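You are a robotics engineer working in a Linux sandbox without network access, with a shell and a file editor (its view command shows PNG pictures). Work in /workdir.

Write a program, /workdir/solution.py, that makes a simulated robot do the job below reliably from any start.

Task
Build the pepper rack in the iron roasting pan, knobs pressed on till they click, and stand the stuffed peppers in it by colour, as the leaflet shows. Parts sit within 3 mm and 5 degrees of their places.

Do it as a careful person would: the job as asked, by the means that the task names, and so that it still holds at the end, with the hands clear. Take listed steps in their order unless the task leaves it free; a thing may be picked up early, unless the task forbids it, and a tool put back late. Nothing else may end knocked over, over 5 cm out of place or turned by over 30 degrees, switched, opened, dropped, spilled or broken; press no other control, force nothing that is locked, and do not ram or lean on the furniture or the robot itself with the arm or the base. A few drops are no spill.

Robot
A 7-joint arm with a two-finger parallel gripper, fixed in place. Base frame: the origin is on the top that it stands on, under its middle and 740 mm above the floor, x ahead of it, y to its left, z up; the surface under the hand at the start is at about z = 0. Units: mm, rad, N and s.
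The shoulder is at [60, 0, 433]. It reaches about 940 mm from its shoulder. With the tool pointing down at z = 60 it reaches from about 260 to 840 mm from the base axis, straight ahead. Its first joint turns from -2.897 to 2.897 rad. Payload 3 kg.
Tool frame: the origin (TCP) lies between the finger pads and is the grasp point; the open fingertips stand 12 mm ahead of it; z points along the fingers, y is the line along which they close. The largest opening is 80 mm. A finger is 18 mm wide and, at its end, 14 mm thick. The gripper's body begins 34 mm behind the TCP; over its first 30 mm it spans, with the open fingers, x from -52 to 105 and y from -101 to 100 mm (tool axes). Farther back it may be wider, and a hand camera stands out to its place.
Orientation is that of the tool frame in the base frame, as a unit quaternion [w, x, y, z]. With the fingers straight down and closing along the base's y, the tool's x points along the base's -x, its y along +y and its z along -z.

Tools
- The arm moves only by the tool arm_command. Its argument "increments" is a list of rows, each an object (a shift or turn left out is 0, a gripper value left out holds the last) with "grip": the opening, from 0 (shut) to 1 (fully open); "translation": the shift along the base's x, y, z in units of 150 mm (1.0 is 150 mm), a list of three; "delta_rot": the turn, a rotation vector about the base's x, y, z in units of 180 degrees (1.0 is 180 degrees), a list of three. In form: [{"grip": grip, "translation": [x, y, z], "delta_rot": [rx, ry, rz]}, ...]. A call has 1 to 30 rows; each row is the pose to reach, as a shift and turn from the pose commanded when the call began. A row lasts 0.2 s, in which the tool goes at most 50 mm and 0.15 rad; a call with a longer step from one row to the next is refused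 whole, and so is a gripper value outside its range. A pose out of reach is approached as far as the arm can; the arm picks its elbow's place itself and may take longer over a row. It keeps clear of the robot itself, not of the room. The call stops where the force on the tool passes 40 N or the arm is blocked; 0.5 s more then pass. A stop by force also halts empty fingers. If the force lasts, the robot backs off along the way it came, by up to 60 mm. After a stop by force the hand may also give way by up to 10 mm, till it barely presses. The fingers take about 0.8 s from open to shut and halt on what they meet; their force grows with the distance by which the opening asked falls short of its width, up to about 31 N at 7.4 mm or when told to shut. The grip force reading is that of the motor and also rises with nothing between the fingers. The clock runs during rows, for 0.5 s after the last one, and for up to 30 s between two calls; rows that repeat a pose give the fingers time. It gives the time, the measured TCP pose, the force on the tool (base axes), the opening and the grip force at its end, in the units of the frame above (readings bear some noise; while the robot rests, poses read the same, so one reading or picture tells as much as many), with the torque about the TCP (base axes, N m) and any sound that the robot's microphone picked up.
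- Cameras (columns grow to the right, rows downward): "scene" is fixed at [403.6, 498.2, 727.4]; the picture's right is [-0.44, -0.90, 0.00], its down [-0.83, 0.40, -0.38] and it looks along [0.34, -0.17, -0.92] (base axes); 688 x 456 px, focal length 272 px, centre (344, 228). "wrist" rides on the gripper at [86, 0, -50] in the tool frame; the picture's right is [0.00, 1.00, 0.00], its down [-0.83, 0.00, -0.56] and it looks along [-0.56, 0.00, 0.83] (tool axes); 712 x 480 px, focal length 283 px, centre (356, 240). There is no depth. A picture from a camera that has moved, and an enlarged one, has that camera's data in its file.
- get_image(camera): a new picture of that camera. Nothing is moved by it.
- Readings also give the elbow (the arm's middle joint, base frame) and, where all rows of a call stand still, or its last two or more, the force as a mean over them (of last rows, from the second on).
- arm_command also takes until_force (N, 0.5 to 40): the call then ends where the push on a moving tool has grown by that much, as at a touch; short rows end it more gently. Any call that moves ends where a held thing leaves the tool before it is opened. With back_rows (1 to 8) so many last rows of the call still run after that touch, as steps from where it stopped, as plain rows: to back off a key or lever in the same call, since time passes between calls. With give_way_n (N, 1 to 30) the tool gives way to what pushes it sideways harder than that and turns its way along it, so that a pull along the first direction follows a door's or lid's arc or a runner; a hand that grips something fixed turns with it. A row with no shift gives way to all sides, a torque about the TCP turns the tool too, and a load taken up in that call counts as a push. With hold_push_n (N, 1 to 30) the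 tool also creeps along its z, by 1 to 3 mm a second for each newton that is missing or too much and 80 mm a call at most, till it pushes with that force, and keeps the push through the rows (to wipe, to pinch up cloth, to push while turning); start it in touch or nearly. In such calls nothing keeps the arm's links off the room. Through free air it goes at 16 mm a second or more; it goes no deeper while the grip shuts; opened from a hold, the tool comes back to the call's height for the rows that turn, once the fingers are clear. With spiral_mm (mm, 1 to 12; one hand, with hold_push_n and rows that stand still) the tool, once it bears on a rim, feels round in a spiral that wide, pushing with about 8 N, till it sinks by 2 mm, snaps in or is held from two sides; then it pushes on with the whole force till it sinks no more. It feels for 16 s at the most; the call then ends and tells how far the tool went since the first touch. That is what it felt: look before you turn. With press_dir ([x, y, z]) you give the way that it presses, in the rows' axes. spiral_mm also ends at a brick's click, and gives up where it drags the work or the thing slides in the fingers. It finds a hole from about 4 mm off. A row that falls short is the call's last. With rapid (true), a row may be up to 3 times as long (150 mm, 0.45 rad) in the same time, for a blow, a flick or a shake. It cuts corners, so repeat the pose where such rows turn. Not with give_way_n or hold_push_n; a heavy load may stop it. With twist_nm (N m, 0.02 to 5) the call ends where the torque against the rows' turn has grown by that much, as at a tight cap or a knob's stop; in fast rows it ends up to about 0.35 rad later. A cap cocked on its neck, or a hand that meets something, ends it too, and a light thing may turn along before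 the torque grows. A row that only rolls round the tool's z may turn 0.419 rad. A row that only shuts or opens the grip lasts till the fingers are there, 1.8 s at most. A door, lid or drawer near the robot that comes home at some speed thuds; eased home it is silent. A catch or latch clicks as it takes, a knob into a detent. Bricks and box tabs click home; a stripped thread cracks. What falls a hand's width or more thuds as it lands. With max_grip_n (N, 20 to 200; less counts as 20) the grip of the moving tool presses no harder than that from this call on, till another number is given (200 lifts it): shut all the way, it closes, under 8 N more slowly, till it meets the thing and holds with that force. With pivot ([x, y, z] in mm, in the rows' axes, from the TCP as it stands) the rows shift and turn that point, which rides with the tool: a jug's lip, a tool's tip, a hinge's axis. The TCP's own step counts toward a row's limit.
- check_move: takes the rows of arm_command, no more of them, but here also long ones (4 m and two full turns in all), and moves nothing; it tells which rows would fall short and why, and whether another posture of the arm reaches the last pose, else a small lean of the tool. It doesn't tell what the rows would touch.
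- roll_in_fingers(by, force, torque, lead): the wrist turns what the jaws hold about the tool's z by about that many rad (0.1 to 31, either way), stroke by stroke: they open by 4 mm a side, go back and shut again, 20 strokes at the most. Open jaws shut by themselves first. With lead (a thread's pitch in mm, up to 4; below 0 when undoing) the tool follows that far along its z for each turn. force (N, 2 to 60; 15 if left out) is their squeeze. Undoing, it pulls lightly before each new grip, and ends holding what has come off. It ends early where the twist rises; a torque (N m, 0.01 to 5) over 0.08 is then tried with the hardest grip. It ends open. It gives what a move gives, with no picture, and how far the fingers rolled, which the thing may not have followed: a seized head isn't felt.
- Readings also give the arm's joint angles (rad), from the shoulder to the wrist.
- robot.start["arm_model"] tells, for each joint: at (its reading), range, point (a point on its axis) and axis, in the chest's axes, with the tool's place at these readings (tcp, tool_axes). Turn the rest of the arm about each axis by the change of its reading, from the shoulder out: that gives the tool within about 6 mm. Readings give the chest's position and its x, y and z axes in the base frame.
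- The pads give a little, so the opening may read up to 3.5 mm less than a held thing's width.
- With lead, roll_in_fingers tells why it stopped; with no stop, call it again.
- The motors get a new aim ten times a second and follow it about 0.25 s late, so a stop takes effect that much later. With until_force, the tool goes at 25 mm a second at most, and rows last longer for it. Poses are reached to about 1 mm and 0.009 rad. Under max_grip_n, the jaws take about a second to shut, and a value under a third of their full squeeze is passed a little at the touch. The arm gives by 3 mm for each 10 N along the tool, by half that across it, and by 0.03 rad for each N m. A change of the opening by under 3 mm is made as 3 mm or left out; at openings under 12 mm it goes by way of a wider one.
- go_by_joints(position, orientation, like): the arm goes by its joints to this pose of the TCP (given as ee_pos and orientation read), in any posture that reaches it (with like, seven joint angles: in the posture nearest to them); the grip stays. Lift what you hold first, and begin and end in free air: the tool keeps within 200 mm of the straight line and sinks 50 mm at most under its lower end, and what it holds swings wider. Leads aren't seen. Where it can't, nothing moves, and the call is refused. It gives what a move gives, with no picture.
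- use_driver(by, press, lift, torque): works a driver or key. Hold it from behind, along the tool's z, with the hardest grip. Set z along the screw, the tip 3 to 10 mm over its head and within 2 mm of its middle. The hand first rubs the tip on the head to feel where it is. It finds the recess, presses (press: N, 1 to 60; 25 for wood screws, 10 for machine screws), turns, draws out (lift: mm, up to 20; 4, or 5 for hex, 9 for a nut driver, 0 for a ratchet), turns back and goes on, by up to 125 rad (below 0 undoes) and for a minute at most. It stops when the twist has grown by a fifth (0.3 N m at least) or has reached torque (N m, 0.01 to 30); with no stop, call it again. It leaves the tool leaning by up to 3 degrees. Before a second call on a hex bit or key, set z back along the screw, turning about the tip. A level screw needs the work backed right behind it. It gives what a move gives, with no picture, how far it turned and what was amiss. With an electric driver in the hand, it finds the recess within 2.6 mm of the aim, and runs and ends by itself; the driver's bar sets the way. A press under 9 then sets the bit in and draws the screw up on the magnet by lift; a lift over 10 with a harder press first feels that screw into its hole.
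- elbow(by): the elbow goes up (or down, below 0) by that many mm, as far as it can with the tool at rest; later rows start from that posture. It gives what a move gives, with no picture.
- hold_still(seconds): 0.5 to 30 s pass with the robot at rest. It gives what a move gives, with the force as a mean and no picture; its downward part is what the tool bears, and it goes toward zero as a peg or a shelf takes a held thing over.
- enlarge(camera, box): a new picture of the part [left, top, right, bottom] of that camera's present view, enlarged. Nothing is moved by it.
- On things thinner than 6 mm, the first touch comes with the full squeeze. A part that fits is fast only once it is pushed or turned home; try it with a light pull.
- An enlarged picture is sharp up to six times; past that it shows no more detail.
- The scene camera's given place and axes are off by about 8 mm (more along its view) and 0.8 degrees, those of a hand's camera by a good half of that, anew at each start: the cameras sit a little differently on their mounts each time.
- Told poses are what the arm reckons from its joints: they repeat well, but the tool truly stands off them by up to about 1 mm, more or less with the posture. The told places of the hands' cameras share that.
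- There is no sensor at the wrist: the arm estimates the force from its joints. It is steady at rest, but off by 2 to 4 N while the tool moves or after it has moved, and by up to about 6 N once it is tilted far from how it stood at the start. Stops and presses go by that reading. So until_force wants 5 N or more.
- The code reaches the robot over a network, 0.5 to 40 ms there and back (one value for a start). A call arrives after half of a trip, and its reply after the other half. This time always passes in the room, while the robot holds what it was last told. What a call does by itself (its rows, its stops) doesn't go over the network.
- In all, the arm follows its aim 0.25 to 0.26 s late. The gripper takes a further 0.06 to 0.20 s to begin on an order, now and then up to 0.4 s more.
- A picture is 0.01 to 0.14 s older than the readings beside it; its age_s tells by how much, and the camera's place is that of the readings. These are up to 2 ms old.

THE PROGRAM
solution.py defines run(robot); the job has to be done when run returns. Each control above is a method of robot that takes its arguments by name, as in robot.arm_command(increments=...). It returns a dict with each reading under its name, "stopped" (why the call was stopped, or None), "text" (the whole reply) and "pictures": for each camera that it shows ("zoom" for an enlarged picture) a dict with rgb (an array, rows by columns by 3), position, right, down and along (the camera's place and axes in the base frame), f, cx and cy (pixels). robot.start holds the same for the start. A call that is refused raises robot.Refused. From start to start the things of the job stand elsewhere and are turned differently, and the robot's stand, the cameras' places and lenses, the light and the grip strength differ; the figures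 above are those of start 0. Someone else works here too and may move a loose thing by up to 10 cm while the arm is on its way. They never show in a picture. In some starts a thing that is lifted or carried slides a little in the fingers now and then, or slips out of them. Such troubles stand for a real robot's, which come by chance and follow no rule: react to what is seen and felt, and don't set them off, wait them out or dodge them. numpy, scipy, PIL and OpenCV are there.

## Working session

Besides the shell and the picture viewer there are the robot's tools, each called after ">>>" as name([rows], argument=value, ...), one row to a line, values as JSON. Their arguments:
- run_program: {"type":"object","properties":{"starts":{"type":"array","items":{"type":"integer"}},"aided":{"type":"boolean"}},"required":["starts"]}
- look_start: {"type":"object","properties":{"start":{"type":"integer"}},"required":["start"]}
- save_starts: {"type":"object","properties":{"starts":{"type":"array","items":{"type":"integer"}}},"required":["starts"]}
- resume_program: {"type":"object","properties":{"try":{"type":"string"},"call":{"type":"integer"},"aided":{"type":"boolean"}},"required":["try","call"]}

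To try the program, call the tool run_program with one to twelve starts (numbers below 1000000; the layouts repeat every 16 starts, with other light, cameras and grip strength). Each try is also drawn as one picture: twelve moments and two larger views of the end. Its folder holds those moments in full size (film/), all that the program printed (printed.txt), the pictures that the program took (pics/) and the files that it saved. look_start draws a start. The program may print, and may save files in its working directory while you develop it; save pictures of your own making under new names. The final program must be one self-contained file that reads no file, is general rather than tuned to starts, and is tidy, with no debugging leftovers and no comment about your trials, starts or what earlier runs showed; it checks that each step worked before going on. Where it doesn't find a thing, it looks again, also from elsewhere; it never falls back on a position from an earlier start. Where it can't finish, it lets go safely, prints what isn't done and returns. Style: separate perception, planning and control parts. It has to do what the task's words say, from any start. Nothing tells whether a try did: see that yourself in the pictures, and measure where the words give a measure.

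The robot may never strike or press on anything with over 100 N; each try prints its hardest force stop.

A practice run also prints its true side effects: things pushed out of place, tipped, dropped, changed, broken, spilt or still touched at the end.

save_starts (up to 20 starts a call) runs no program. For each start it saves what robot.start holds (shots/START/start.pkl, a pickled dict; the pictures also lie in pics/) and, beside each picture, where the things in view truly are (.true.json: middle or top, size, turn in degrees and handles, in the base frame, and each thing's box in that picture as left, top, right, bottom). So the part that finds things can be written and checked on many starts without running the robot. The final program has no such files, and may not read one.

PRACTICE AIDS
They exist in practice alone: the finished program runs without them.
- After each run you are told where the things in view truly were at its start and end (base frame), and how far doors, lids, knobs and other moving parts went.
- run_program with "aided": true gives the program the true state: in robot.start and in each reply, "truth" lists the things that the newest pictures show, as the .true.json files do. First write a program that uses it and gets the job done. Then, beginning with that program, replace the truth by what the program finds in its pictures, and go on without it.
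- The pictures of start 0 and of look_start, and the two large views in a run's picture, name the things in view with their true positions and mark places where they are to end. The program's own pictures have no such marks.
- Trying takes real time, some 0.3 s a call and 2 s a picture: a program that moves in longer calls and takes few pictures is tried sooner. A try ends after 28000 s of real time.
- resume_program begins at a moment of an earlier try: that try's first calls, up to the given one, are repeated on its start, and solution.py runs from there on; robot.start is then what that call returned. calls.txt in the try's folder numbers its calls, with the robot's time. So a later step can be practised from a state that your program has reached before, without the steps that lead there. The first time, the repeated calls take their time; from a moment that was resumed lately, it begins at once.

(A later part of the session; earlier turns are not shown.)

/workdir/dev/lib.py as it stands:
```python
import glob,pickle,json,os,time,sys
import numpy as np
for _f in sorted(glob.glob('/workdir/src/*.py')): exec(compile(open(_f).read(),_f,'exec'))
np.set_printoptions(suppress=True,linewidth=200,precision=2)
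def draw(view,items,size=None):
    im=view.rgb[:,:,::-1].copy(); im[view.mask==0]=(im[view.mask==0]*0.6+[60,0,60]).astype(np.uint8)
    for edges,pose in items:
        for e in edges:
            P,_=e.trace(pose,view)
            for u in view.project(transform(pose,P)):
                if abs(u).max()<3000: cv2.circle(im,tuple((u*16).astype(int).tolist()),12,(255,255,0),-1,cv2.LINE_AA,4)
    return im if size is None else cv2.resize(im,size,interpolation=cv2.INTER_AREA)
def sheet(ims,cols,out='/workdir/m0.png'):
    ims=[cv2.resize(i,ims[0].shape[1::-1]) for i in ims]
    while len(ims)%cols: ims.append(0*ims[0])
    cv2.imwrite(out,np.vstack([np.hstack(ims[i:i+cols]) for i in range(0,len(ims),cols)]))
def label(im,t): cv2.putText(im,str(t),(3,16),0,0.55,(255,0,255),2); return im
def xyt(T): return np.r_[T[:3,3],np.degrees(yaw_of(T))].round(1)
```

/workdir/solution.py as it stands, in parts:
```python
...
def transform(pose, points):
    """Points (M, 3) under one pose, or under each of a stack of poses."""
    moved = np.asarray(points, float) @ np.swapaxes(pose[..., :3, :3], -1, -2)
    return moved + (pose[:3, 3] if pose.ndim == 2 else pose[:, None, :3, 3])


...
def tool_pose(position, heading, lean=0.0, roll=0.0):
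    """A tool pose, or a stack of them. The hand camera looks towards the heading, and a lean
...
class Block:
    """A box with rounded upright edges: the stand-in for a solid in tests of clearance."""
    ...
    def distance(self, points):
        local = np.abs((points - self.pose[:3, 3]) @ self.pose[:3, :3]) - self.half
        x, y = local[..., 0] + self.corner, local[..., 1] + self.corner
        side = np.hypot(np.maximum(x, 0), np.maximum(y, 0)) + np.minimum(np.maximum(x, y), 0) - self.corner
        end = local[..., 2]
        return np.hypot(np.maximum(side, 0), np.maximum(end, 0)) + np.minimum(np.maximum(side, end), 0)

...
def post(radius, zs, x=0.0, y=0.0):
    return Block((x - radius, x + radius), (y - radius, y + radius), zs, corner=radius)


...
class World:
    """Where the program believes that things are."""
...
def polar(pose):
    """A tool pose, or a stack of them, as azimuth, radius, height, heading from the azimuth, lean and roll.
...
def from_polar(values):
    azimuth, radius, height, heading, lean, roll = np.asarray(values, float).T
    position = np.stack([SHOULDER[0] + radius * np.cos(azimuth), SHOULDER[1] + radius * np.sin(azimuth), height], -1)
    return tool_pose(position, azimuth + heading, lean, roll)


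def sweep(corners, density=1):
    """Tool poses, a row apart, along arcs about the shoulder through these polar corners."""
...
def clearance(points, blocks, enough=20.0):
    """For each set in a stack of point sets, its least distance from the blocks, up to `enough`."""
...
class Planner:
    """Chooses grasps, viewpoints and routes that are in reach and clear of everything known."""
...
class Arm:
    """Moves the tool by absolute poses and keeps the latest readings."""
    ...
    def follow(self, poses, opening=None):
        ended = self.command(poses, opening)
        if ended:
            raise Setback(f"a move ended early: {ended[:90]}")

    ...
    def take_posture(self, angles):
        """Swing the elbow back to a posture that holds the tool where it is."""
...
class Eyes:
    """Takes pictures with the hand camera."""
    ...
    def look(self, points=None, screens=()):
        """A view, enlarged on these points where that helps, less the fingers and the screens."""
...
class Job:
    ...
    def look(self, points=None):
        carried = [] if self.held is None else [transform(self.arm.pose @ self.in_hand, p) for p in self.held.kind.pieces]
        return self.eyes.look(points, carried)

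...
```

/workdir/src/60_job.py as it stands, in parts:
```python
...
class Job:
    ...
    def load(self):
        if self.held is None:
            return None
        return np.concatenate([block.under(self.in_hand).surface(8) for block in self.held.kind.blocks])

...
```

>>> run_program(starts=[0,6,8,9,10,13], aided=true)

```text
start 0: the program ran to its end; ended at 58 s after 29 calls; force stops 0; side effects: none; picture: runs/009_start0/film.png
truly, at the start (base frame, mm): iron roasting pan middle [543.0, 153.0, 10.0], turned -136.0 degrees; rack leg middle [361.0, 28.0, 38.0], turned -135.0 degrees; rack leg middle [312.0, -22.0, 38.0], turned -135.0 degrees; holed plate middle [393.0, -153.0, 29.0], turned -135.0 degrees; stuffed pepper middle [763.0, 438.0, 40.0], turned -135.0 degrees; stuffed pepper middle [763.0, 358.0, 40.0], turned -135.0 degrees; stuffed pepper middle [684.0, 279.0, 40.0], turned -135.0 degrees; stuffed pepper middle [763.0, 279.0, 40.0], turned -135.0 degrees; stuffed pepper middle [723.0, 398.0, 40.0], turned -135.0 degrees; stuffed pepper middle [644.0, 319.0, 40.0], turned -135.0 degrees; stuffed pepper middle [842.0, 358.0, 40.0], turned -135.0 degrees; stuffed pepper middle [723.0, 319.0, 40.0], turned -135.0 degrees; stuffed pepper middle [684.0, 358.0, 40.0], turned -135.0 degrees; stuffed pepper middle [803.0, 398.0, 40.0], turned -135.0 degrees; stuffed pepper middle [723.0, 240.0, 40.0], turned -135.0 degrees; wooden knob middle [275.0, -76.0, 24.0], turned -110.0 degrees
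truly, at the end (base frame, mm): iron roasting pan middle [543.0, 153.0, 10.0], turned -136.0 degrees; rack leg middle [361.0, 28.0, 38.0], turned -135.0 degrees; rack leg middle [312.0, -22.0, 38.0], turned -135.0 degrees; holed plate middle [393.0, -153.0, 29.0], turned -135.0 degrees; stuffed pepper middle [763.0, 438.0, 40.0], turned -135.0 degrees; stuffed pepper middle [763.0, 358.0, 40.0], turned -135.0 degrees; stuffed pepper middle [684.0, 279.0, 40.0], turned -135.0 degrees; stuffed pepper middle [763.0, 279.0, 40.0], turned -135.0 degrees; stuffed pepper middle [723.0, 398.0, 40.0], turned -135.0 degrees; stuffed pepper middle [644.0, 319.0, 40.0], turned -135.0 degrees; stuffed pepper middle [842.0, 358.0, 40.0], turned -135.0 degrees; stuffed pepper middle [723.0, 319.0, 40.0], turned -135.0 degrees; stuffed pepper middle [684.0, 358.0, 40.0], turned -135.0 degrees; stuffed pepper middle [803.0, 398.0, 40.0], turned -135.0 degrees; stuffed pepper middle [723.0, 240.0, 40.0], turned -135.0 degrees; wooden knob middle [275.0, -76.0, 24.0], turned -110.0 degrees
cpu 21 calls 30 "solution.py", line 1169, in run
    plans, part = min([plan for plan in plans if plan[0]], key=lambda plan: plan[0][0][0])
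                  ~~~^^^^^^^^^^^^^^^^^^^^^^^^^^^^^^^^^^^^^^^^^^^^^^^^^^^^^^^^^^^^^^^^^^^^^
ValueError: min() iterable argument is empty

start 6: the program ran to its end; ended at 77 s after 48 calls; force stops 0; side effects: roast leg is still touched; picture: runs/009_start6/film.png
truly, at the start (base frame, mm): iron roasting pan middle [528.0, 138.0, 10.0], turned -128.0 degrees; rack leg middle [361.0, 28.0, 38.0], turned -135.0 degrees; rack leg middle [312.0, -22.0, 38.0], turned -135.0 degrees; holed plate middle [393.0, -153.0, 29.0], turned -135.0 degrees; stuffed pepper middle [763.0, 438.0, 40.0], turned -135.0 degrees; stuffed pepper middle [763.0, 358.0, 40.0], turned -135.0 degrees; stuffed pepper middle [684.0, 279.0, 40.0], turned -135.0 degrees; stuffed pepper middle [763.0, 279.0, 40.0], turned -135.0 degrees; stuffed pepper middle [723.0, 398.0, 40.0], turned -135.0 degrees; stuffed pepper middle [644.0, 319.0, 40.0], turned -135.0 degrees; stuffed pepper middle [842.0, 358.0, 40.0], turned -135.0 degrees; stuffed pepper middle [723.0, 319.0, 40.0], turned -135.0 degrees; stuffed pepper middle [684.0, 358.0, 40.0], turned -135.0 degrees; stuffed pepper middle [803.0, 398.0, 40.0], turned -135.0 degrees; stuffed pepper middle [723.0, 240.0, 40.0], turned -135.0 degrees; wooden knob middle [266.0, -115.0, 24.0], turned 17.0 degrees
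truly, at the end (base frame, mm): iron roasting pan middle [528.0, 138.0, 10.0], turned -128.0 degrees; rack leg middle [455.0, 46.0, 50.0], turned -128.0 degrees; rack leg middle [312.0, -22.0, 38.0], turned -135.0 degrees; holed plate middle [393.0, -153.0, 29.0], turned -135.0 degrees; stuffed pepper middle [763.0, 438.0, 40.0], turned -135.0 degrees; stuffed pepper middle [763.0, 358.0, 40.0], turned -135.0 degrees; stuffed pepper middle [684.0, 279.0, 40.0], turned -135.0 degrees; stuffed pepper middle [763.0, 279.0, 40.0], turned -135.0 degrees; stuffed pepper middle [723.0, 398.0, 40.0], turned -135.0 degrees; stuffed pepper middle [644.0, 319.0, 40.0], turned -135.0 degrees; stuffed pepper middle [842.0, 358.0, 40.0], turned -135.0 degrees; stuffed pepper middle [723.0, 319.0, 40.0], turned -135.0 degrees; stuffed pepper middle [684.0, 358.0, 40.0], turned -135.0 degrees; stuffed pepper middle [803.0, 398.0, 40.0], turned -135.0 degrees; stuffed pepper middle [723.0, 240.0, 40.0], turned -135.0 degrees; wooden knob middle [266.0, -115.0, 24.0], turned 17.0 degrees
cpu 23 calls 49 0.7] [ 0.2 -0.6  0.6]
[39]  in hand 0.8 66 [8.3 0.1 6.8] [ -3.9 -10.6  -1.4]
[41]  see pan 0.87 104 [0.2 4.2] 0.32
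[42]  in hand 0.78 65 [-0.3  0.1  0.6] [-0.6 -0.6 -0.1]
[46]  seated [ 0.2  0.2 15. ] [] [-1.4, -0.9, 1.9]
[46] SETBACK the part did not go home

start 8: the program ran to its end; ended at 56 s after 29 calls; force stops 0; side effects: none; picture: runs/009_start8/film.png
truly, at the start (base frame, mm): iron roasting pan middle [555.0, 148.0, 10.0], turned -136.0 degrees; rack leg middle [357.0, 29.0, 38.0], turned -137.0 degrees; rack leg middle [306.0, -19.0, 38.0], turned -137.0 degrees; holed plate middle [383.0, -152.0, 29.0], turned -137.0 degrees; stuffed pepper middle [763.0, 438.0, 40.0], turned -135.0 degrees; stuffed pepper middle [763.0, 359.0, 40.0], turned -135.0 degrees; stuffed pepper middle [684.0, 279.0, 40.0], turned -135.0 degrees; stuffed pepper middle [763.0, 279.0, 40.0], turned -135.0 degrees; stuffed pepper middle [723.0, 398.0, 40.0], turned -135.0 degrees; stuffed pepper middle [644.0, 319.0, 40.0], turned -135.0 degrees; stuffed pepper middle [842.0, 359.0, 40.0], turned -135.0 degrees; stuffed pepper middle [723.0, 319.0, 40.0], turned -135.0 degrees; stuffed pepper middle [684.0, 359.0, 40.0], turned -135.0 degrees; stuffed pepper middle [803.0, 398.0, 40.0], turned -135.0 degrees; stuffed pepper middle [723.0, 240.0, 40.0], turned -135.0 degrees; wooden knob middle [255.0, -67.0, 24.0], turned 43.0 degrees
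truly, at the end (base frame, mm): iron roasting pan middle [555.0, 148.0, 10.0], turned -136.0 degrees; rack leg middle [357.0, 29.0, 38.0], turned -137.0 degrees; rack leg middle [306.0, -19.0, 38.0], turned -137.0 degrees; holed plate middle [383.0, -152.0, 29.0], turned -137.0 degrees; stuffed pepper middle [763.0, 438.0, 40.0], turned -135.0 degrees; stuffed pepper middle [763.0, 359.0, 40.0], turned -135.0 degrees; stuffed pepper middle [684.0, 279.0, 40.0], turned -135.0 degrees; stuffed pepper middle [763.0, 279.0, 40.0], turned -135.0 degrees; stuffed pepper middle [723.0, 398.0, 40.0], turned -135.0 degrees; stuffed pepper middle [644.0, 319.0, 40.0], turned -135.0 degrees; stuffed pepper middle [842.0, 359.0, 40.0], turned -135.0 degrees; stuffed pepper middle [723.0, 319.0, 40.0], turned -135.0 degrees; stuffed pepper middle [684.0, 359.0, 40.0], turned -135.0 degrees; stuffed pepper middle [803.0, 398.0, 40.0], turned -135.0 degrees; stuffed pepper middle [723.0, 240.0, 40.0], turned -135.0 degrees; wooden knob middle [255.0, -67.0, 24.0], turned 43.0 degrees
cpu 23 calls 30 "solution.py", line 1169, in run
    plans, part = min([plan for plan in plans if plan[0]], key=lambda plan: plan[0][0][0])
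                  ~~~^^^^^^^^^^^^^^^^^^^^^^^^^^^^^^^^^^^^^^^^^^^^^^^^^^^^^^^^^^^^^^^^^^^^^
ValueError: min() iterable argument is empty

start 9: the program ran to its end; ended at 82 s after 50 calls; force stops 0; side effects: none; picture: runs/009_start9/film.png
truly, at the start (base frame, mm): iron roasting pan middle [543.0, 134.0, 10.0], turned -141.0 degrees; rack leg middle [350.0, 44.0, 38.0], turned -135.0 degrees; rack leg middle [301.0, -6.0, 38.0], turned -135.0 degrees; holed plate middle [381.0, -137.0, 29.0], turned -135.0 degrees; stuffed pepper middle [763.0, 438.0, 40.0], turned -135.0 degrees; stuffed pepper middle [763.0, 358.0, 40.0], turned -135.0 degrees; stuffed pepper middle [684.0, 279.0, 40.0], turned -135.0 degrees; stuffed pepper middle [763.0, 279.0, 40.0], turned -135.0 degrees; stuffed pepper middle [723.0, 398.0, 40.0], turned -135.0 degrees; stuffed pepper middle [644.0, 319.0, 40.0], turned -135.0 degrees; stuffed pepper middle [842.0, 358.0, 40.0], turned -135.0 degrees; stuffed pepper middle [723.0, 319.0, 40.0], turned -135.0 degrees; stuffed pepper middle [684.0, 358.0, 40.0], turned -135.0 degrees; stuffed pepper middle [803.0, 398.0, 40.0], turned -135.0 degrees; stuffed pepper middle [723.0, 240.0, 40.0], turned -135.0 degrees; wooden knob middle [263.0, -76.0, 24.0], turned -24.0 degrees
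truly, at the end (base frame, mm): iron roasting pan middle [543.0, 134.0, 10.0], turned -141.0 degrees; rack leg middle [455.0, 61.0, 35.0], turned -141.0 degrees; rack leg middle [301.0, -6.0, 38.0], turned -135.0 degrees; holed plate middle [381.0, -137.0, 29.0], turned -135.0 degrees; stuffed pepper middle [763.0, 438.0, 40.0], turned -135.0 degrees; stuffed pepper middle [763.0, 358.0, 40.0], turned -135.0 degrees; stuffed pepper middle [684.0, 279.0, 40.0], turned -135.0 degrees; stuffed pepper middle [763.0, 279.0, 40.0], turned -135.0 degrees; stuffed pepper middle [723.0, 398.0, 40.0], turned -135.0 degrees; stuffed pepper middle [644.0, 319.0, 40.0], turned -135.0 degrees; stuffed pepper middle [842.0, 358.0, 40.0], turned -135.0 degrees; stuffed pepper middle [723.0, 319.0, 40.0], turned -135.0 degrees; stuffed pepper middle [684.0, 358.0, 40.0], turned -135.0 degrees; stuffed pepper middle [803.0, 398.0, 40.0], turned -135.0 degrees; stuffed pepper middle [723.0, 240.0, 40.0], turned -135.0 degrees; wooden knob middle [263.0, -76.0, 24.0], turned -24.0 degrees
cpu 23 calls 51 "solution.py", line 1169, in run
    plans, part = min([plan for plan in plans if plan[0]], key=lambda plan: plan[0][0][0])
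                  ~~~^^^^^^^^^^^^^^^^^^^^^^^^^^^^^^^^^^^^^^^^^^^^^^^^^^^^^^^^^^^^^^^^^^^^^
ValueError: min() iterable argument is empty

start 10: the program ran to its end; ended at 35 s after 19 calls; force stops 0; side effects: none; picture: runs/009_start10/film.png
truly, at the start (base frame, mm): iron roasting pan middle [492.0, -109.0, 10.0], turned -46.0 degrees; rack leg middle [611.0, -273.0, 38.0], turned -46.0 degrees; rack leg middle [659.0, -323.0, 38.0], turned -46.0 degrees; holed plate middle [791.0, -243.0, 29.0], turned -46.0 degrees; stuffed pepper middle [199.0, 127.0, 40.0], turned -45.0 degrees; stuffed pepper middle [278.0, 127.0, 40.0], turned -45.0 degrees; stuffed pepper middle [357.0, 47.0, 40.0], turned -45.0 degrees; stuffed pepper middle [357.0, 127.0, 40.0], turned -45.0 degrees; stuffed pepper middle [238.0, 87.0, 40.0], turned -45.0 degrees; stuffed pepper middle [317.0, 8.0, 40.0], turned -45.0 degrees; stuffed pepper middle [278.0, 206.0, 40.0], turned -45.0 degrees; stuffed pepper middle [317.0, 87.0, 40.0], turned -45.0 degrees; stuffed pepper middle [278.0, 47.0, 40.0], turned -45.0 degrees; stuffed pepper middle [238.0, 166.0, 40.0], turned -45.0 degrees; stuffed pepper middle [397.0, 87.0, 40.0], turned -45.0 degrees; wooden knob middle [705.0, -407.0, 24.0], turned -170.0 degrees
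truly, at the end (base frame, mm): iron roasting pan middle [492.0, -109.0, 10.0], turned -46.0 degrees; rack leg middle [611.0, -273.0, 38.0], turned -46.0 degrees; rack leg middle [659.0, -323.0, 38.0], turned -46.0 degrees; holed plate middle [791.0, -243.0, 29.0], turned -46.0 degrees; stuffed pepper middle [199.0, 127.0, 40.0], turned -45.0 degrees; stuffed pepper middle [278.0, 127.0, 40.0], turned -45.0 degrees; stuffed pepper middle [357.0, 47.0, 40.0], turned -45.0 degrees; stuffed pepper middle [357.0, 127.0, 40.0], turned -45.0 degrees; stuffed pepper middle [238.0, 87.0, 40.0], turned -45.0 degrees; stuffed pepper middle [317.0, 8.0, 40.0], turned -45.0 degrees; stuffed pepper middle [278.0, 206.0, 40.0], turned -45.0 degrees; stuffed pepper middle [317.0, 87.0, 40.0], turned -45.0 degrees; stuffed pepper middle [278.0, 47.0, 40.0], turned -45.0 degrees; stuffed pepper middle [238.0, 166.0, 40.0], turned -45.0 degrees; stuffed pepper middle [397.0, 87.0, 40.0], turned -45.0 degrees; wooden knob middle [705.0, -407.0, 24.0], turned -170.0 degrees
cpu 15 calls 20 5, 0.53, None, [804.0, -263.0]), (0.59, 0.44, None, [839.0, -300.0]), (0.53, 0.42, None, [817.0, -215.0]), (0.53, 0.32, None, [764.0, -217.0])]
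[17] SETBACK a move ended early: stopped in row 10: the arm was blocked; the commanded pose is now the measured one

start 13: the program ran to its end; ended at 55 s after 28 calls; force stops 0; side effects: none; picture: runs/009_start13/film.png
truly, at the start (base frame, mm): iron roasting pan middle [534.0, 135.0, 10.0], turned -131.0 degrees; rack leg middle [361.0, 28.0, 38.0], turned -135.0 degrees; rack leg middle [312.0, -22.0, 38.0], turned -135.0 degrees; holed plate middle [393.0, -153.0, 29.0], turned -135.0 degrees; stuffed pepper middle [763.0, 438.0, 40.0], turned -135.0 degrees; stuffed pepper middle [763.0, 358.0, 40.0], turned -135.0 degrees; stuffed pepper middle [684.0, 279.0, 40.0], turned -135.0 degrees; stuffed pepper middle [763.0, 279.0, 40.0], turned -135.0 degrees; stuffed pepper middle [723.0, 398.0, 40.0], turned -135.0 degrees; stuffed pepper middle [644.0, 319.0, 40.0], turned -135.0 degrees; stuffed pepper middle [842.0, 358.0, 40.0], turned -135.0 degrees; stuffed pepper middle [723.0, 319.0, 40.0], turned -135.0 degrees; stuffed pepper middle [684.0, 358.0, 40.0], turned -135.0 degrees; stuffed pepper middle [803.0, 398.0, 40.0], turned -135.0 degrees; stuffed pepper middle [723.0, 240.0, 40.0], turned -135.0 degrees; wooden knob middle [291.0, -68.0, 24.0], turned -179.0 degrees
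truly, at the end (base frame, mm): iron roasting pan middle [534.0, 135.0, 10.0], turned -131.0 degrees; rack leg middle [361.0, 28.0, 38.0], turned -135.0 degrees; rack leg middle [312.0, -22.0, 38.0], turned -135.0 degrees; holed plate middle [393.0, -153.0, 29.0], turned -135.0 degrees; stuffed pepper middle [763.0, 438.0, 40.0], turned -135.0 degrees; stuffed pepper middle [763.0, 358.0, 40.0], turned -135.0 degrees; stuffed pepper middle [684.0, 279.0, 40.0], turned -135.0 degrees; stuffed pepper middle [763.0, 279.0, 40.0], turned -135.0 degrees; stuffed pepper middle [723.0, 398.0, 40.0], turned -135.0 degrees; stuffed pepper middle [644.0, 319.0, 40.0], turned -135.0 degrees; stuffed pepper middle [842.0, 358.0, 40.0], turned -135.0 degrees; stuffed pepper middle [723.0, 319.0, 40.0], turned -135.0 degrees; stuffed pepper middle [684.0, 358.0, 40.0], turned -135.0 degrees; stuffed pepper middle [803.0, 398.0, 40.0], turned -135.0 degrees; stuffed pepper middle [723.0, 240.0, 40.0], turned -135.0 degrees; wooden knob middle [291.0, -68.0, 24.0], turned -179.0 degrees
cpu 21 calls 29 "solution.py", line 1169, in run
    plans, part = min([plan for plan in plans if plan[0]], key=lambda plan: plan[0][0][0])
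                  ~~~^^^^^^^^^^^^^^^^^^^^^^^^^^^^^^^^^^^^^^^^^^^^^^^^^^^^^^^^^^^^^^^^^^^^^
ValueError: min() iterable argument is empty
```

```bash
cd /workdir && for s in 0 6 9 10; do echo == $s; cut -c1-420 runs/009_start$s/out.txt | grep -v '^ *File\|^ *~\|\^\^' | head -24; done; ls runs/009_start6 runs/009_start6/pics | head -20; tail -5 runs/009_start6/calls.txt | cut -c1-200
```

```text
== 0
[16] leaflet [(0.67, 0.37, None, [714.0, 53.0]), (0.59, 0.37, None, [714.0, 53.0]), (0.57, 0.24, None, [703.0, 179.0]), (0.57, 0.27, None, [633.0, 126.0])]
[16] pan [(0.71, 0.41, None, [754.0, -89.0]), (0.71, 0.49, None, [754.0, -152.0]), (0.71, 0.36, None, [537.0, 156.0]), (0.66, 0.31, None, [771.0, -169.0])]
[16] plate [(0.68, 0.43, None, [399.0, -148.0]), (0.55, 0.25, None, [351.0, -139.0]), (0.54, 0.35, None, [434.0, -113.0]), (0.53, 0.33, None, [366.0, -190.0])]
[27] calibration 0.9989281886387996 932 [-1.64082602 -2.07928526 -4.18622174] [-0.00122877 -0.01244209 -0.00949585]
[27] leg [(0.76, 0.89, None, [312.0, -23.0]), (0.76, 0.95, None, [361.0, 27.0]), (0.59, 0.68, None, [326.0, -36.0]), (0.56, 0.7, None, [297.0, -8.0]), (0.55, 0.46, None, [641.0, -141.0]), (0.5, 0.57, None, [380.0, 8.0])]
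[27] knob [(0.76, 1.0, None, [275.0, -76.0]), (0.76, 1.0, None, [228.0, -105.0]), (0.73, 0.36, None, [380.0, -104.0]), (0.73, 0.31, None, [428.0, -118.0]), (0.71, 0.25, None, [310.0, -175.0]), (0.71, 0.37, None, [475.0, -131.0])]
[27] pepper [(0.85, 1.0, 'red', [682.0, 279.0]), (0.85, 1.0, 'yellow', [642.0, 319.0]), (0.84, 1.0, 'green', [721.0, 319.0]), (0.81, 1.0, 'red', [761.0, 358.0]), (0.78, 0.99, 'yellow', [683.0, 358.0]), (0.7, 0.99, None, [761.0, 279.0]), (0.66, 1.0, None, [840.0, 358.0]), (0.63, 1.0, 'yellow', [723.0, 240.0]), (0.52, 0.33, None, [685.0, -156.0]), (0.51, 0.31, None, [626.0, -139.0]), (0.5, 0.36, None, [650.0, -146.0]),
[29] pepper [(0.79, 1.0, 'green', [644.0, 318.0]), (0.79, 0.7, 'red', [683.0, 279.0]), (0.78, 1.0, 'red', [763.0, 358.0]), (0.78, 1.0, 'green', [723.0, 397.0]), (0.77, 0.53, 'yellow', [723.0, 241.0]), (0.77, 0.6, 'yellow', [683.0, 357.0]), (0.77, 0.93, 'green', [723.0, 319.0]), (0.77, 1.0, 'red', [763.0, 279.0]), (0.73, 1.0, 'red', [763.0, 437.0]), (0.72, 1.0, 'green', [841.0, 358.0]), (0.68, 0.68, 'yellow', [801.0, 
Traceback (most recent call last):
ValueError: min() iterable argument is empty
== 6
[16] leaflet [(0.63, 0.73, None, [685.0, -32.0]), (0.57, 0.73, None, [685.0, -32.0]), (0.51, 0.32, None, [534.0, -453.0]), (0.5, 0.34, None, [368.0, -617.0])]
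[16] pan [(0.89, 0.54, None, [525.0, 130.0]), (0.74, 0.39, None, [697.0, -184.0]), (0.63, 0.35, None, [677.0, -244.0]), (0.62, 0.45, None, [704.0, -200.0])]
[16] plate [(0.9, 0.48, None, [392.0, -156.0]), (0.64, 0.4, None, [356.0, -191.0]), (0.63, 0.37, None, [427.0, -120.0]), (0.6, 0.34, None, [343.0, -142.0])]
[26] calibration 0.9978401727861771 924 [ 2.01841418 -0.07913587 -5.04907259] [-0.0011109   0.00654618 -0.0003407 ]
[26] leg [(0.79, 0.91, None, [312.0, -21.0]), (0.75, 0.91, None, [362.0, 28.0]), (0.69, 0.84, None, [603.0, -201.0]), (0.66, 0.9, None, [625.0, -205.0]), (0.63, 0.7, None, [326.0, -35.0]), (0.63, 1.0, None, [649.0, -211.0])]
[26] knob [(0.77, 1.0, None, [228.0, -171.0]), (0.77, 0.98, None, [265.0, -114.0]), (0.72, 0.3, None, [308.0, -174.0]), (0.7, 0.33, None, [380.0, -104.0]), (0.69, 0.36, None, [427.0, -118.0]), (0.69, 0.38, None, [474.0, -131.0])]
[26] pepper [(0.85, 0.77, 'green', [640.0, 316.0]), (0.84, 0.88, 'red', [679.0, 277.0]), (0.84, 0.9, 'green', [719.0, 394.0]), (0.81, 0.68, 'yellow', [679.0, 356.0]), (0.79, 0.82, 'green', [718.0, 316.0]), (0.77, 0.72, 'red', [756.0, 355.0]), (0.72, 0.97, 'yellow', [722.0, 239.0]), (0.69, 0.81, 'red', [757.0, 434.0]), (0.68, 0.66, 'red', [756.0, 276.0]), (0.68, 0.75, None, [834.0, 355.0]), (0.63, 0.71, 'yellow', [796
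[28] pepper [(0.8, 1.0, 'green', [643.0, 319.0]), (0.79, 0.75, 'red', [682.0, 280.0]), (0.79, 0.72, 'green', [721.0, 319.0]), (0.79, 1.0, 'red', [761.0, 280.0]), (0.78, 0.47, 'yellow', [720.0, 240.0]), (0.78, 1.0, 'red', [761.0, 358.0]), (0.78, 0.65, 'yellow', [682.0, 358.0]), (0.77, 1.0, 'green', [723.0, 398.0]), (0.75, 1.0, 'red', [762.0, 437.0]), (0.75, 1.0, 'green', [840.0, 358.0]), (0.71, 0.7, 'yellow', [801.0, 
[28] leg 2.1 [-51. -15.] [-45. -15.] [ 0.  0. 43.] 57.3
[30]  see leg 0.79 108 [-1.1 -0.5] -0.26
[36]  in hand 0.93 76 [1.  0.6 0.7] [ 0.2 -0.6  0.6]
[39]  in hand 0.8 66 [8.3 0.1 6.8] [ -3.9 -10.6  -1.4]
[41]  see pan 0.87 104 [0.2 4.2] 0.32
[42]  in hand 0.78 65 [-0.3  0.1  0.6] [-0.6 -0.6 -0.1]
[46]  seated [ 0.2  0.2 15. ] [] [-1.4, -0.9, 1.9]
[46] SETBACK the part did not go home
== 9
[16] leaflet [(0.65, 0.75, None, [734.0, 102.0]), (0.61, 0.2, None, [665.0, 129.0]), (0.59, 0.34, None, [686.0, 141.0]), (0.52, 0.3, None, [619.0, -379.0])]
[16] pan [(0.92, 0.56, None, [539.0, 133.0]), (0.71, 0.48, None, [518.0, 115.0]), (0.64, 0.44, None, [776.0, -78.0]), (0.62, 0.35, None, [706.0, -77.0])]
[16] plate [(0.9, 0.57, None, [382.0, -137.0]), (0.67, 0.45, None, [346.0, -172.0]), (0.66, 0.4, None, [333.0, -124.0]), (0.65, 0.42, None, [417.0, -102.0])]
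[26] calibration 0.9978813559322034 942 [-0.72734444  0.00869754 -3.47425364] [-0.00211302  0.0042869  -0.00181575]
[26] leg [(0.76, 0.91, None, [301.0, -6.0]), (0.72, 0.92, None, [351.0, 43.0]), (0.6, 0.73, None, [312.0, -17.0]), (0.56, 0.74, None, [287.0, 9.0]), (0.5, 0.48, None, [676.0, -79.0]), (0.49, 0.57, None, [326.0, -31.0])]
[26] knob [(0.77, 0.86, None, [192.0, -132.0]), (0.71, 1.0, None, [263.0, -76.0]), (0.68, 0.28, None, [298.0, -159.0]), (0.67, 0.33, None, [464.0, -115.0]), (0.66, 0.37, None, [348.0, -171.0]), (0.65, 0.37, None, [334.0, -124.0])]
[26] pepper [(0.85, 0.89, 'red', [679.0, 281.0]), (0.85, 0.79, 'green', [640.0, 321.0]), (0.83, 0.83, 'green', [718.0, 321.0]), (0.81, 0.82, 'green', [718.0, 399.0]), (0.79, 0.7, 'yellow', [679.0, 360.0]), (0.78, 0.86, 'red', [757.0, 360.0]), (0.71, 0.84, 'red', [758.0, 282.0]), (0.69, 0.93, None, [836.0, 361.0]), (0.65, 0.9, None, [758.0, 440.0]), (0.64, 0.94, 'yellow', [722.0, 243.0]), (0.59, 0.93, 'yellow', [798.0
[28] pepper [(0.8, 1.0, 'green', [644.0, 319.0]), (0.8, 0.85, 'red', [683.0, 280.0]), (0.78, 0.85, 'green', [723.0, 320.0]), (0.78, 1.0, 'green', [723.0, 399.0]), (0.78, 0.47, 'yellow', [722.0, 241.0]), (0.78, 1.0, 'red', [763.0, 281.0]), (0.78, 0.6, 'yellow', [682.0, 358.0]), (0.76, 1.0, 'red', [762.0, 359.0]), (0.72, 1.0, 'green', [841.0, 360.0]), (0.72, 0.65, 'yellow', [801.0, 399.0]), (0.72, 1.0, 'red', [762.0, 4
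[28] leg 2.4 [-54. -15.] [-59. -15.] [ 0.  0. 43.] 58.1
[30]  see leg 0.78 107 [-0.1  0.7] 0.7
[36]  in hand 0.93 77 [ 1.1 -0.5  1.3] [ 0.8 -1.1  0.6]
[39]  in hand 0.68 54 [ 0.7 -0.5  3.5] [-3.7 -3.4 -0.3]
[41]  see pan 0.93 107 [3.8 1.8] 0.1
[42]  in hand 0.8 66 [-0.6 -0.7  0.9] [-0.2  0.   0.4]
[46]  seated [ 0.6 -0.4  0.2] [] [-1.5, 0.6, 1.4]
[50]  see pan 0.92 109 [-0.3 -0. ] 0.02
[50]  check 0.78 106 [ 0.7 -0.1]
Traceback (most recent call last):
ValueError: min() iterable argument is empty
== 10
[16] leaflet [(0.69, 0.5, None, [664.0, 47.0]), (0.58, 0.39, None, [528.0, 487.0]), (0.57, 0.5, None, [664.0, 47.0]), (0.52, 0.5, None, [672.0, 39.0])]
[16] pan [(0.9, 0.56, None, [494.0, -113.0]), (0.69, 0.4, None, [685.0, 207.0]), (0.65, 0.36, None, [67.0, 112.0]), (0.64, 0.46, None, [794.0, 281.0])]
[16] plate [(0.75, 0.53, None, [804.0, -263.0]), (0.59, 0.44, None, [839.0, -300.0]), (0.53, 0.42, None, [817.0, -215.0]), (0.53, 0.32, None, [764.0, -217.0])]
[17] SETBACK a move ended early: stopped in row 10: the arm was blocked; the commanded pose is now the measured one
runs/009_start6:
calls.txt
film
film.png
log.pkl
out.txt
pics
printed.txt
solution.py

runs/009_start6/pics:
000_scene.json
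000_scene.png
000_wrist.json
000_wrist.png
002_wrist.json
002_wrist.png
005_wrist.json
005_wrist.png
007_wrist.json
44 73.7 s arm_command
45 74.7 s arm_command
46 76.5 s arm_command
47 76.5 s get_image
48 76.5 s get_image
```

```bash
cd /workdir && cat >> dev/lib.py <<'EOF'
def load_log(run):
    run=glob.glob(f'/workdir/runs/{run}*')[0] if '/' not in run else run
    log=pickle.load(open(run+'/log.pkl','rb')); files=sorted((f for f in glob.glob(run+'/pics/*.png')),key=lambda f:int(os.path.basename(f).split('_')[0]))
    files=[f for f in files if not os.path.basename(f).startswith('000_')]
    k=0
    for i,(n,kw,r) in enumerate(log):
        for c,p in (r.get('pictures') or {}).items():
            if i==0: p['file']=f'{run}/pics/000_{c}.png'
            else: p['file']=files[k]; k+=1
    return log
def with_rgb(r):
    r=dict(r)
    if r.get('pictures'): r['pictures']={c:dict(p,rgb=cv2.imread(p['file'])[:,:,::-1].copy()) for c,p in r['pictures'].items()}
    return r
class EndOfLog(BaseException): pass
class Replay:
    """feeds a logged run back to the program"""
    class Refused(Exception): pass
    def __init__(s,run,stop=None):
        s.log=load_log(run); s.i=0; s.start=with_rgb(s.log[0][2]); s.stop=stop or len(s.log)
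    def __getattr__(s,name):
        def call(**kw):
            s.i+=1
            if s.i>=min(s.stop,len(s.log)): raise EndOfLog
            n,k,r=s.log[s.i]
            if n!=name: raise EndOfLog(f'diverged at {s.i}: {name} for {n}')
            if 'refused' in r: raise s.Refused(r['refused'])
            return with_rgb(r)
        return call
def pics(run,idx,cols=3,size=(534,360),out='/workdir/m0.png'):
    log=load_log(run); ims=[]
    for i in idx:
        for p in (log[i][2].get('pictures') or {}).values(): ims.append(label(cv2.resize(cv2.imread(p['file']),size,interpolation=cv2.INTER_AREA),i))
    sheet(ims,cols,out)
def calls(run,a=0,b=None):
    for i,(n,kw,r) in list(enumerate(load_log(run)))[a:b]:
        if n in('get_image','enlarge'): print(i,n); continue
        o={k:v for k,v in kw.items() if k not in('increments','position','orientation','like')}
        print(i,n[:8],len(kw.get('increments',[])),o or '',r.get('time_s'),r.get('ee_pos'),r.get('wrist_force'),r.get('gripper_width'),r.get('heard') or '',(r.get('stopped') or r.get('refused') or '')[:150],[k for k in r if k.startswith('out of')] or '', r['text'][:120] if n=='check_move' else '')
EOF
cat > dev/q.py <<'EOF'
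exec(open('/workdir/dev/lib.py').read()); exec(sys.argv[1])
EOF
python dev/q.py "
calls('009_start6',29)
pics('009_start6',[36,39,42,47]); a=cv2.imread('m0.png'); pics('009_start9',[36,39,42]); cv2.imwrite('m0.png',np.vstack([a,cv2.imread('m0.png')]))
calls('009_start10',14); print([r['joint angles'] for n,k,r in load_log('009_start10') if 'joint angles' in r])
"
```

```text
29 arm_comm 13  61.3 [361.3, 27.8, 121.3] [0.7, -0.8, 0.9] 28.1    
30 enlarge
31 arm_comm 3  62.5 [359.5, 27.6, 78.8] [-0.1, -1.3, 1.0] 28.1    
32 arm_comm 2  63.4 [360.9, 26.9, 78.7] [-0.1, 0.0, 0.9] 28.1    
33 arm_comm 2  64.4 [360.5, 27.9, 79.6] [-0.1, -0.4, 1.2] 28.1    
34 arm_comm 7 {'until_force': 8.0} 66.3 [360.8, 27.8, 51.7] [-1.5, -1.0, -0.4] 28.1    
35 arm_comm 1 {'max_grip_n': 200.0} 67.4 [360.7, 27.7, 51.6] [-1.8, -1.7, -0.8] 7.6    
36 enlarge
37 arm_comm 4  68.8 [360.5, 28.1, 75.4] [-0.9, -0.2, -0.8] 7.6    
38 arm_comm 3  70.0 [360.3, 27.9, 121.7] [-0.9, 1.4, -1.1] 7.6    
39 enlarge
40 arm_comm 4  71.4 [453.9, 41.3, 118.4] [-2.0, -1.0, -0.5] 7.6    
41 enlarge
42 enlarge
43 arm_comm 3  72.7 [454.0, 45.4, 76.6] [0.1, 0.3, 0.3] 7.6    
44 arm_comm 2  73.7 [455.0, 44.7, 76.8] [-0.7, -0.3, 0.2] 7.6    
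45 arm_comm 2  74.7 [454.4, 45.7, 76.5] [-0.5, -0.6, 0.1] 7.6    
46 arm_comm 12 {'until_force': 10.0} 76.5 [454.7, 45.6, 63.6] [-1.4, -0.9, 1.9] 7.6  stopped in row 6: the force on the tool changed by as much as was asked; the commanded pose now lies on the row's line, as far along as the tool got  
47 get_image
48 get_image
14 get_image
15 arm_comm 7  17.6 [199.5, 299.3, 319.9] [1.4, 0.7, -0.8] 79.9    
16 get_image
17 arm_comm 30  35.3 [446.9, 281.7, 319.8] [1.5, -0.7, -1.0] 79.9  stopped in row 10: the arm was blocked; the commanded pose is now the measured one  
18 get_image
19 get_image
[[0.585, -0.075, 0.044, 2.449, 0.005, 0.768, 0.625], [1.063, -0.559, 0.086, 2.953, 0.079, 0.658, -0.061], [0.473, -0.562, -0.15, 2.953, -0.127, 0.66, 0.091], [-0.12, -0.585, -0.384, 2.944, -0.332, 0.686, 0.232], [-0.714, -0.639, -0.609, 2.927, -0.531, 0.74, 0.375], [-0.496, -0.304, -0.726, 2.585, -0.176, 1.236, 0.164], [-0.084, -0.241, -0.353, 2.588, -0.073, 1.222, 0.066], [0.314, -0.229, 0.035, 2.592, 0.009, 1.215, -0.009], [0.759, -0.244, 0.375, 2.588, 0.082, 1.22, -0.073], [0.445, 0.157, 0.117, 2.131, 0.18, 1.251, 0.396]]
```

View /workdir/m0.png

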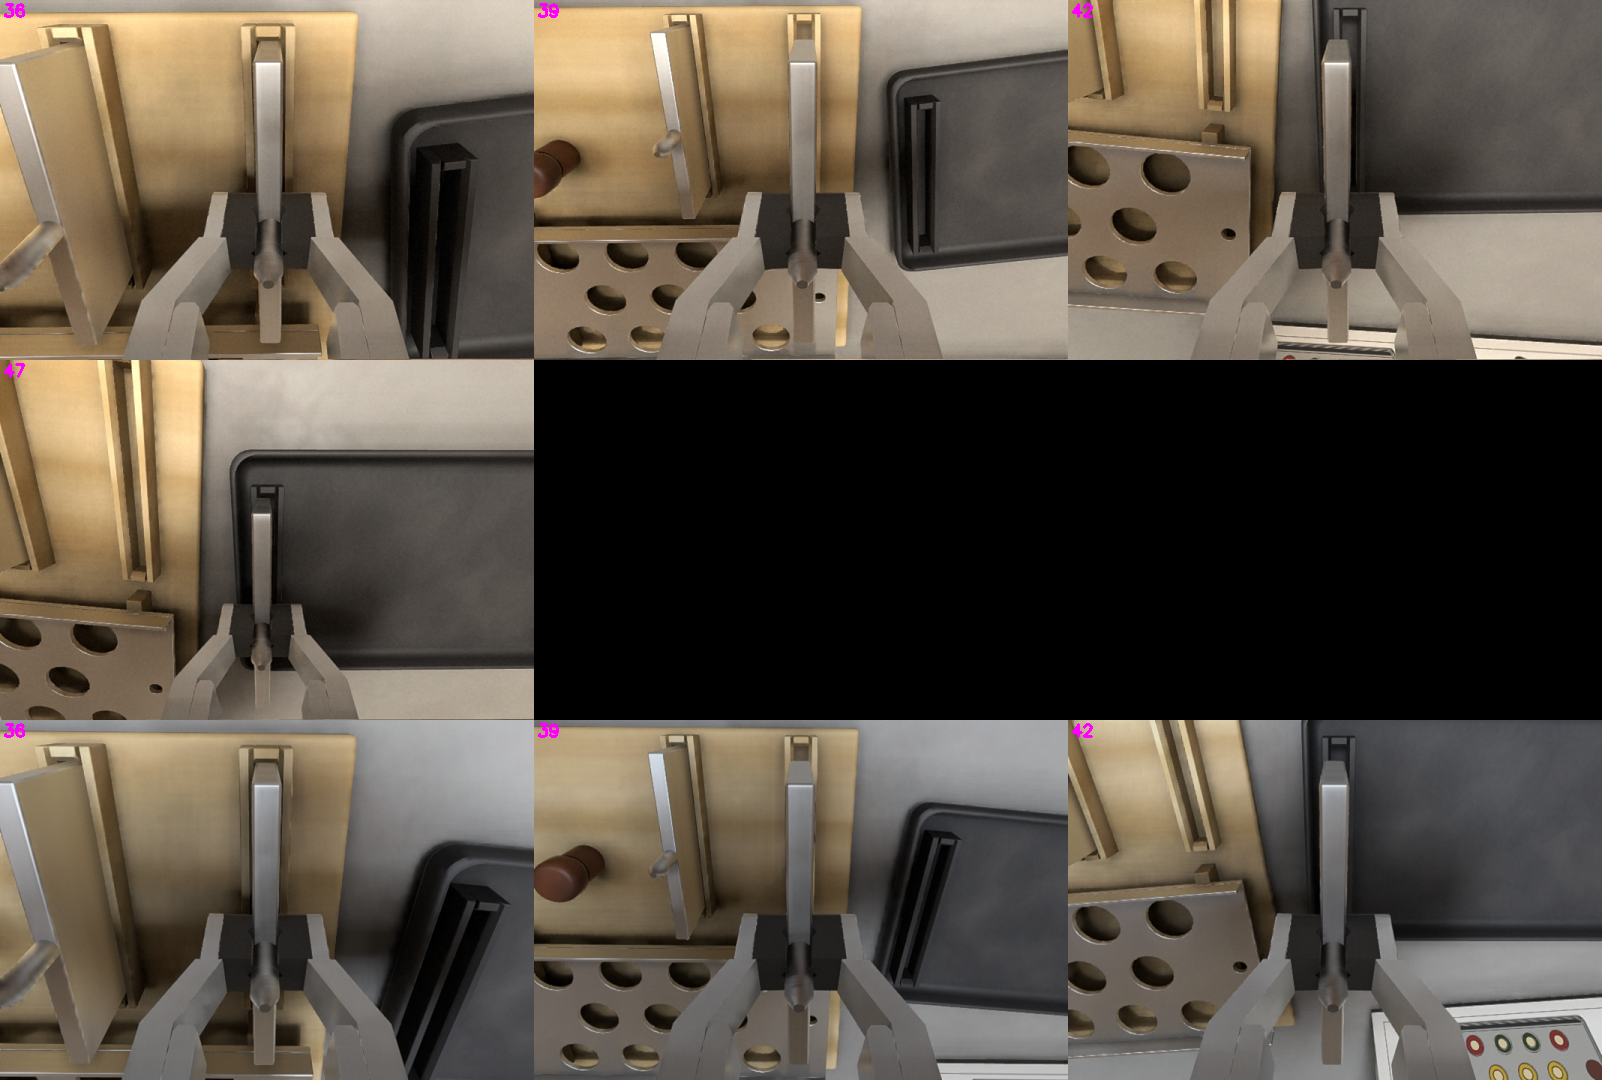

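View /workdir/runs/009_start10/film.png

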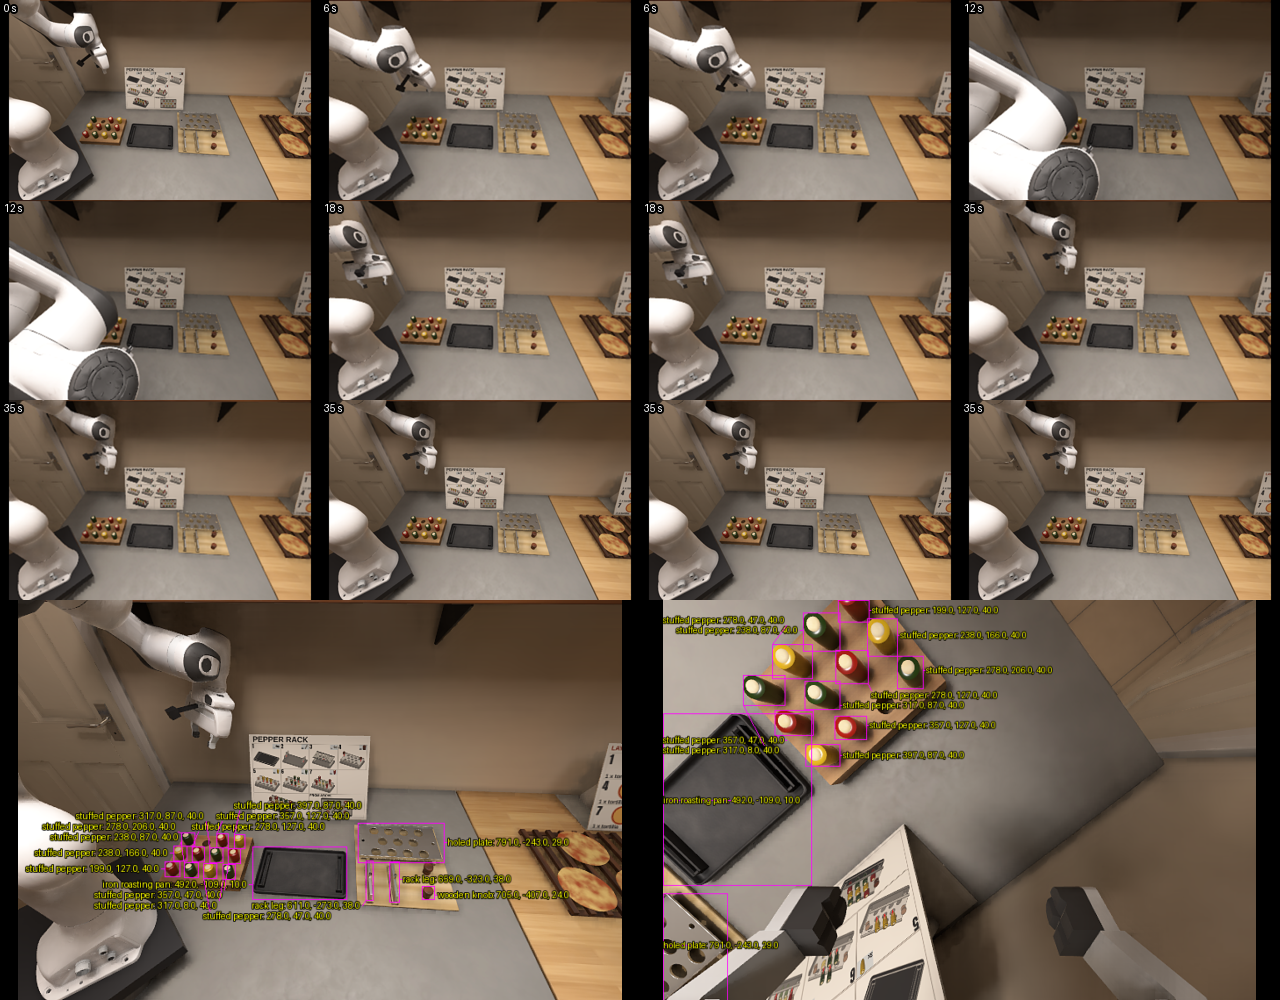

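```bash
cd /workdir && python dev/q.py "
l=load_log('009_start10'); print(l[17][2]['text'][:900]); print([np.round(np.array(r['translation'])*150).tolist() for r in l[17][1]['increments']][:16])
print(l[0][2]['pictures']['scene']['position'])
"; ls runs/009_start10/film
```

```text
time_s: 35.3
ee_pos: [446.9, 281.7, 319.8]
orientation: [-0.215, -0.038, 0.976, -0.013]
wrist_force: [1.5, -0.7, -1.0]
moment: [0.09, 0.04, -0.1]
gripper_width: 79.9
finger_force: 0.1
joint angles: [0.445, 0.157, 0.117, 2.131, 0.18, 1.251, 0.396]
elbow: [174.0, 65.1, 732.0]
joints allow a turn about the tool's z of: [1.571, -4.014]
the forearm leant on something, up to 43 N
chest position: [0.0, 0.0, 433.0]
chest axes: [[1.0, 0.0, 0.0], [0.0, 1.0, 0.0], [0.0, 0.0, 1.0]]
stops so far: 1
stopped in row 10: the arm was blocked; the commanded pose is now the measured one
[[28.0, 7.0, 0.0], [57.0, 12.0, 0.0], [87.0, 14.0, 0.0], [119.0, 13.0, 0.0], [151.0, 10.0, 0.0], [184.0, 4.0, 0.0], [217.0, -6.0, 0.0], [250.0, -18.0, 0.0], [283.0, -33.0, 0.0], [316.0, -52.0, 0.0], [348.0, -73.0, 0.0], [379.0, -98.0, 0.0], [409.0, -126.0, 0.0], [437.0, -157.0, 0.0], [463.0, -190.0, 0.0], [488.0, -226.0, 0.0]]
[ 225.2 -494.3  730. ]
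00_0s.png
01_6s.png
02_6s.png
03_12s.png
04_12s.png
05_18s.png
06_18s.png
07_35s.png
08_35s.png
09_35s.png
10_35s.png
11_35s.png
```

```bash
cd /workdir && cat > dev/exp6.py <<'EOF'
def run(robot):
    import re,pickle
    a=Arm(robot); d=np.radians; e=Eyes(robot,a)
    def go(*g): a.follow(sweep([polar(a.aim)]+[np.array(x,float) for x in g]))
    p=polar(a.aim)
    go(np.r_[p[0],300,250,p[3:]],(0.3,300,250,0,0,0))
    for g in((0.3,380,250,0,d(60),0),(0.0,400,380,0,d(80),0),(0.5,400,380,d(-20),d(80),0),(-0.5,400,300,d(20),d(75),0)):
        go(g); e.look()
    go((0,330,250,0,d(30),0),(0,300,250,0,0,0)); a.take_posture(np.array([0,-.1,0,2.4,0,.7,0]))
    pl=Planner(robot.start,World()); rng=np.random.default_rng(0); out=[]
    true=[Block((-190,155),(-120,220),(70,100))]
    while len(out)<700:
        n=300; xy=np.c_[rng.uniform(0,330,n),rng.uniform(-330,260,n)]
        T=tool_pose(np.c_[xy,rng.uniform(30,130,n)],0.)
        v=polar(T); v[:,3]=rng.uniform(-2.2,3.6,n); v[:,4]=d(rng.uniform(-55,20,n)); T=from_polar(v)
        c=clearance(transform(T,pl.hand),true,100.); col=clearance(transform(T,pl.hand),[post(60,(0,420),x=60)],100.)
        ok=(c>3)&(np.minimum(c,col)<50)&(col>0)&(v[:,1]>130)&(true[0].distance(np.c_[xy,np.full(n,80)])>20)
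        for t,x in zip(T[ok],v[ok]):
            far=x.copy(); far[1]=max(330,x[1]+60); far[2]=170; hov=x.copy(); hov[2]+=60
            rows=sweep([polar(a.aim),far]); rows=rows[np.unique(np.linspace(0,len(rows)-1,8).round().astype(int))]
            rows=np.concatenate([rows,from_polar([hov]),t[None]])
            try: txt=robot.check_move(increments=a.rows(rows))['text']
            except robot.Refused as r: txt='refused '+str(r)
            out.append((t,len(rows),txt))
    pickle.dump(out,open('checks.pkl','wb'))
EOF
cat src/[0-5]*.py dev/exp6.py dev/spy.py > solution.py
```

```text
(no output)
```

>>> run_program(starts=[15], aided=true)

```text
start 15: the program ran to its end; ended at 9 s after 2 calls; force stops 0; side effects: none; picture: runs/010_start15/film.png
truly, at the start (base frame, mm): iron roasting pan middle [264.0, 178.0, 10.0], turned -89.0 degrees; rack leg middle [215.0, -27.0, 38.0], turned -89.0 degrees; rack leg middle [216.0, -97.0, 38.0], turned -89.0 degrees; holed plate middle [366.0, -129.0, 29.0], turned -89.0 degrees; stuffed pepper middle [230.0, 549.0, 40.0], turned -90.0 degrees; stuffed pepper middle [286.0, 493.0, 40.0], turned -90.0 degrees; stuffed pepper middle [286.0, 381.0, 40.0], turned -90.0 degrees; stuffed pepper middle [342.0, 437.0, 40.0], turned -90.0 degrees; stuffed pepper middle [230.0, 493.0, 40.0], turned -90.0 degrees; stuffed pepper middle [230.0, 381.0, 40.0], turned -90.0 degrees; stuffed pepper middle [342.0, 549.0, 40.0], turned -90.0 degrees; stuffed pepper middle [286.0, 437.0, 40.0], turned -90.0 degrees; stuffed pepper middle [230.0, 437.0, 40.0], turned -90.0 degrees; stuffed pepper middle [286.0, 549.0, 40.0], turned -90.0 degrees; stuffed pepper middle [342.0, 381.0, 40.0], turned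 -90.0 degrees; wooden knob middle [245.0, -170.0, 24.0], turned 1.0 degrees
truly, at the end (base frame, mm): iron roasting pan middle [264.0, 178.0, 10.0], turned -89.0 degrees; rack leg middle [215.0, -27.0, 38.0], turned -89.0 degrees; rack leg middle [216.0, -97.0, 38.0], turned -89.0 degrees; holed plate middle [366.0, -129.0, 29.0], turned -89.0 degrees; stuffed pepper middle [230.0, 381.0, 40.0], turned -90.0 degrees; wooden knob middle [245.0, -170.0, 24.0], turned 1.0 degrees; wooden knob middle [186.0, -221.0, 24.0], turned 165.0 degrees; rack leaflet middle [574.0, 248.0, 133.0], turned -86.0 degrees; ribbed parts board middle [301.0, -130.0, 11.0], turned -89.0 degrees; pepper filling block middle [286.0, 465.0, 18.0], turned -90.0 degrees
cpu 0 calls 3              ~~~~~~~~^^^^^^^^^^^^^^^^^^^^^^^^^^^^^^^^^^^^^^^^^^^^^^^^^^^^^^
  File "solution.py", line 906, in follow
    raise Setback(f"a move ended early: {ended[:90]}")
<run_path>.Setback: a move ended early: out of reach, approached as far as the arm can
```

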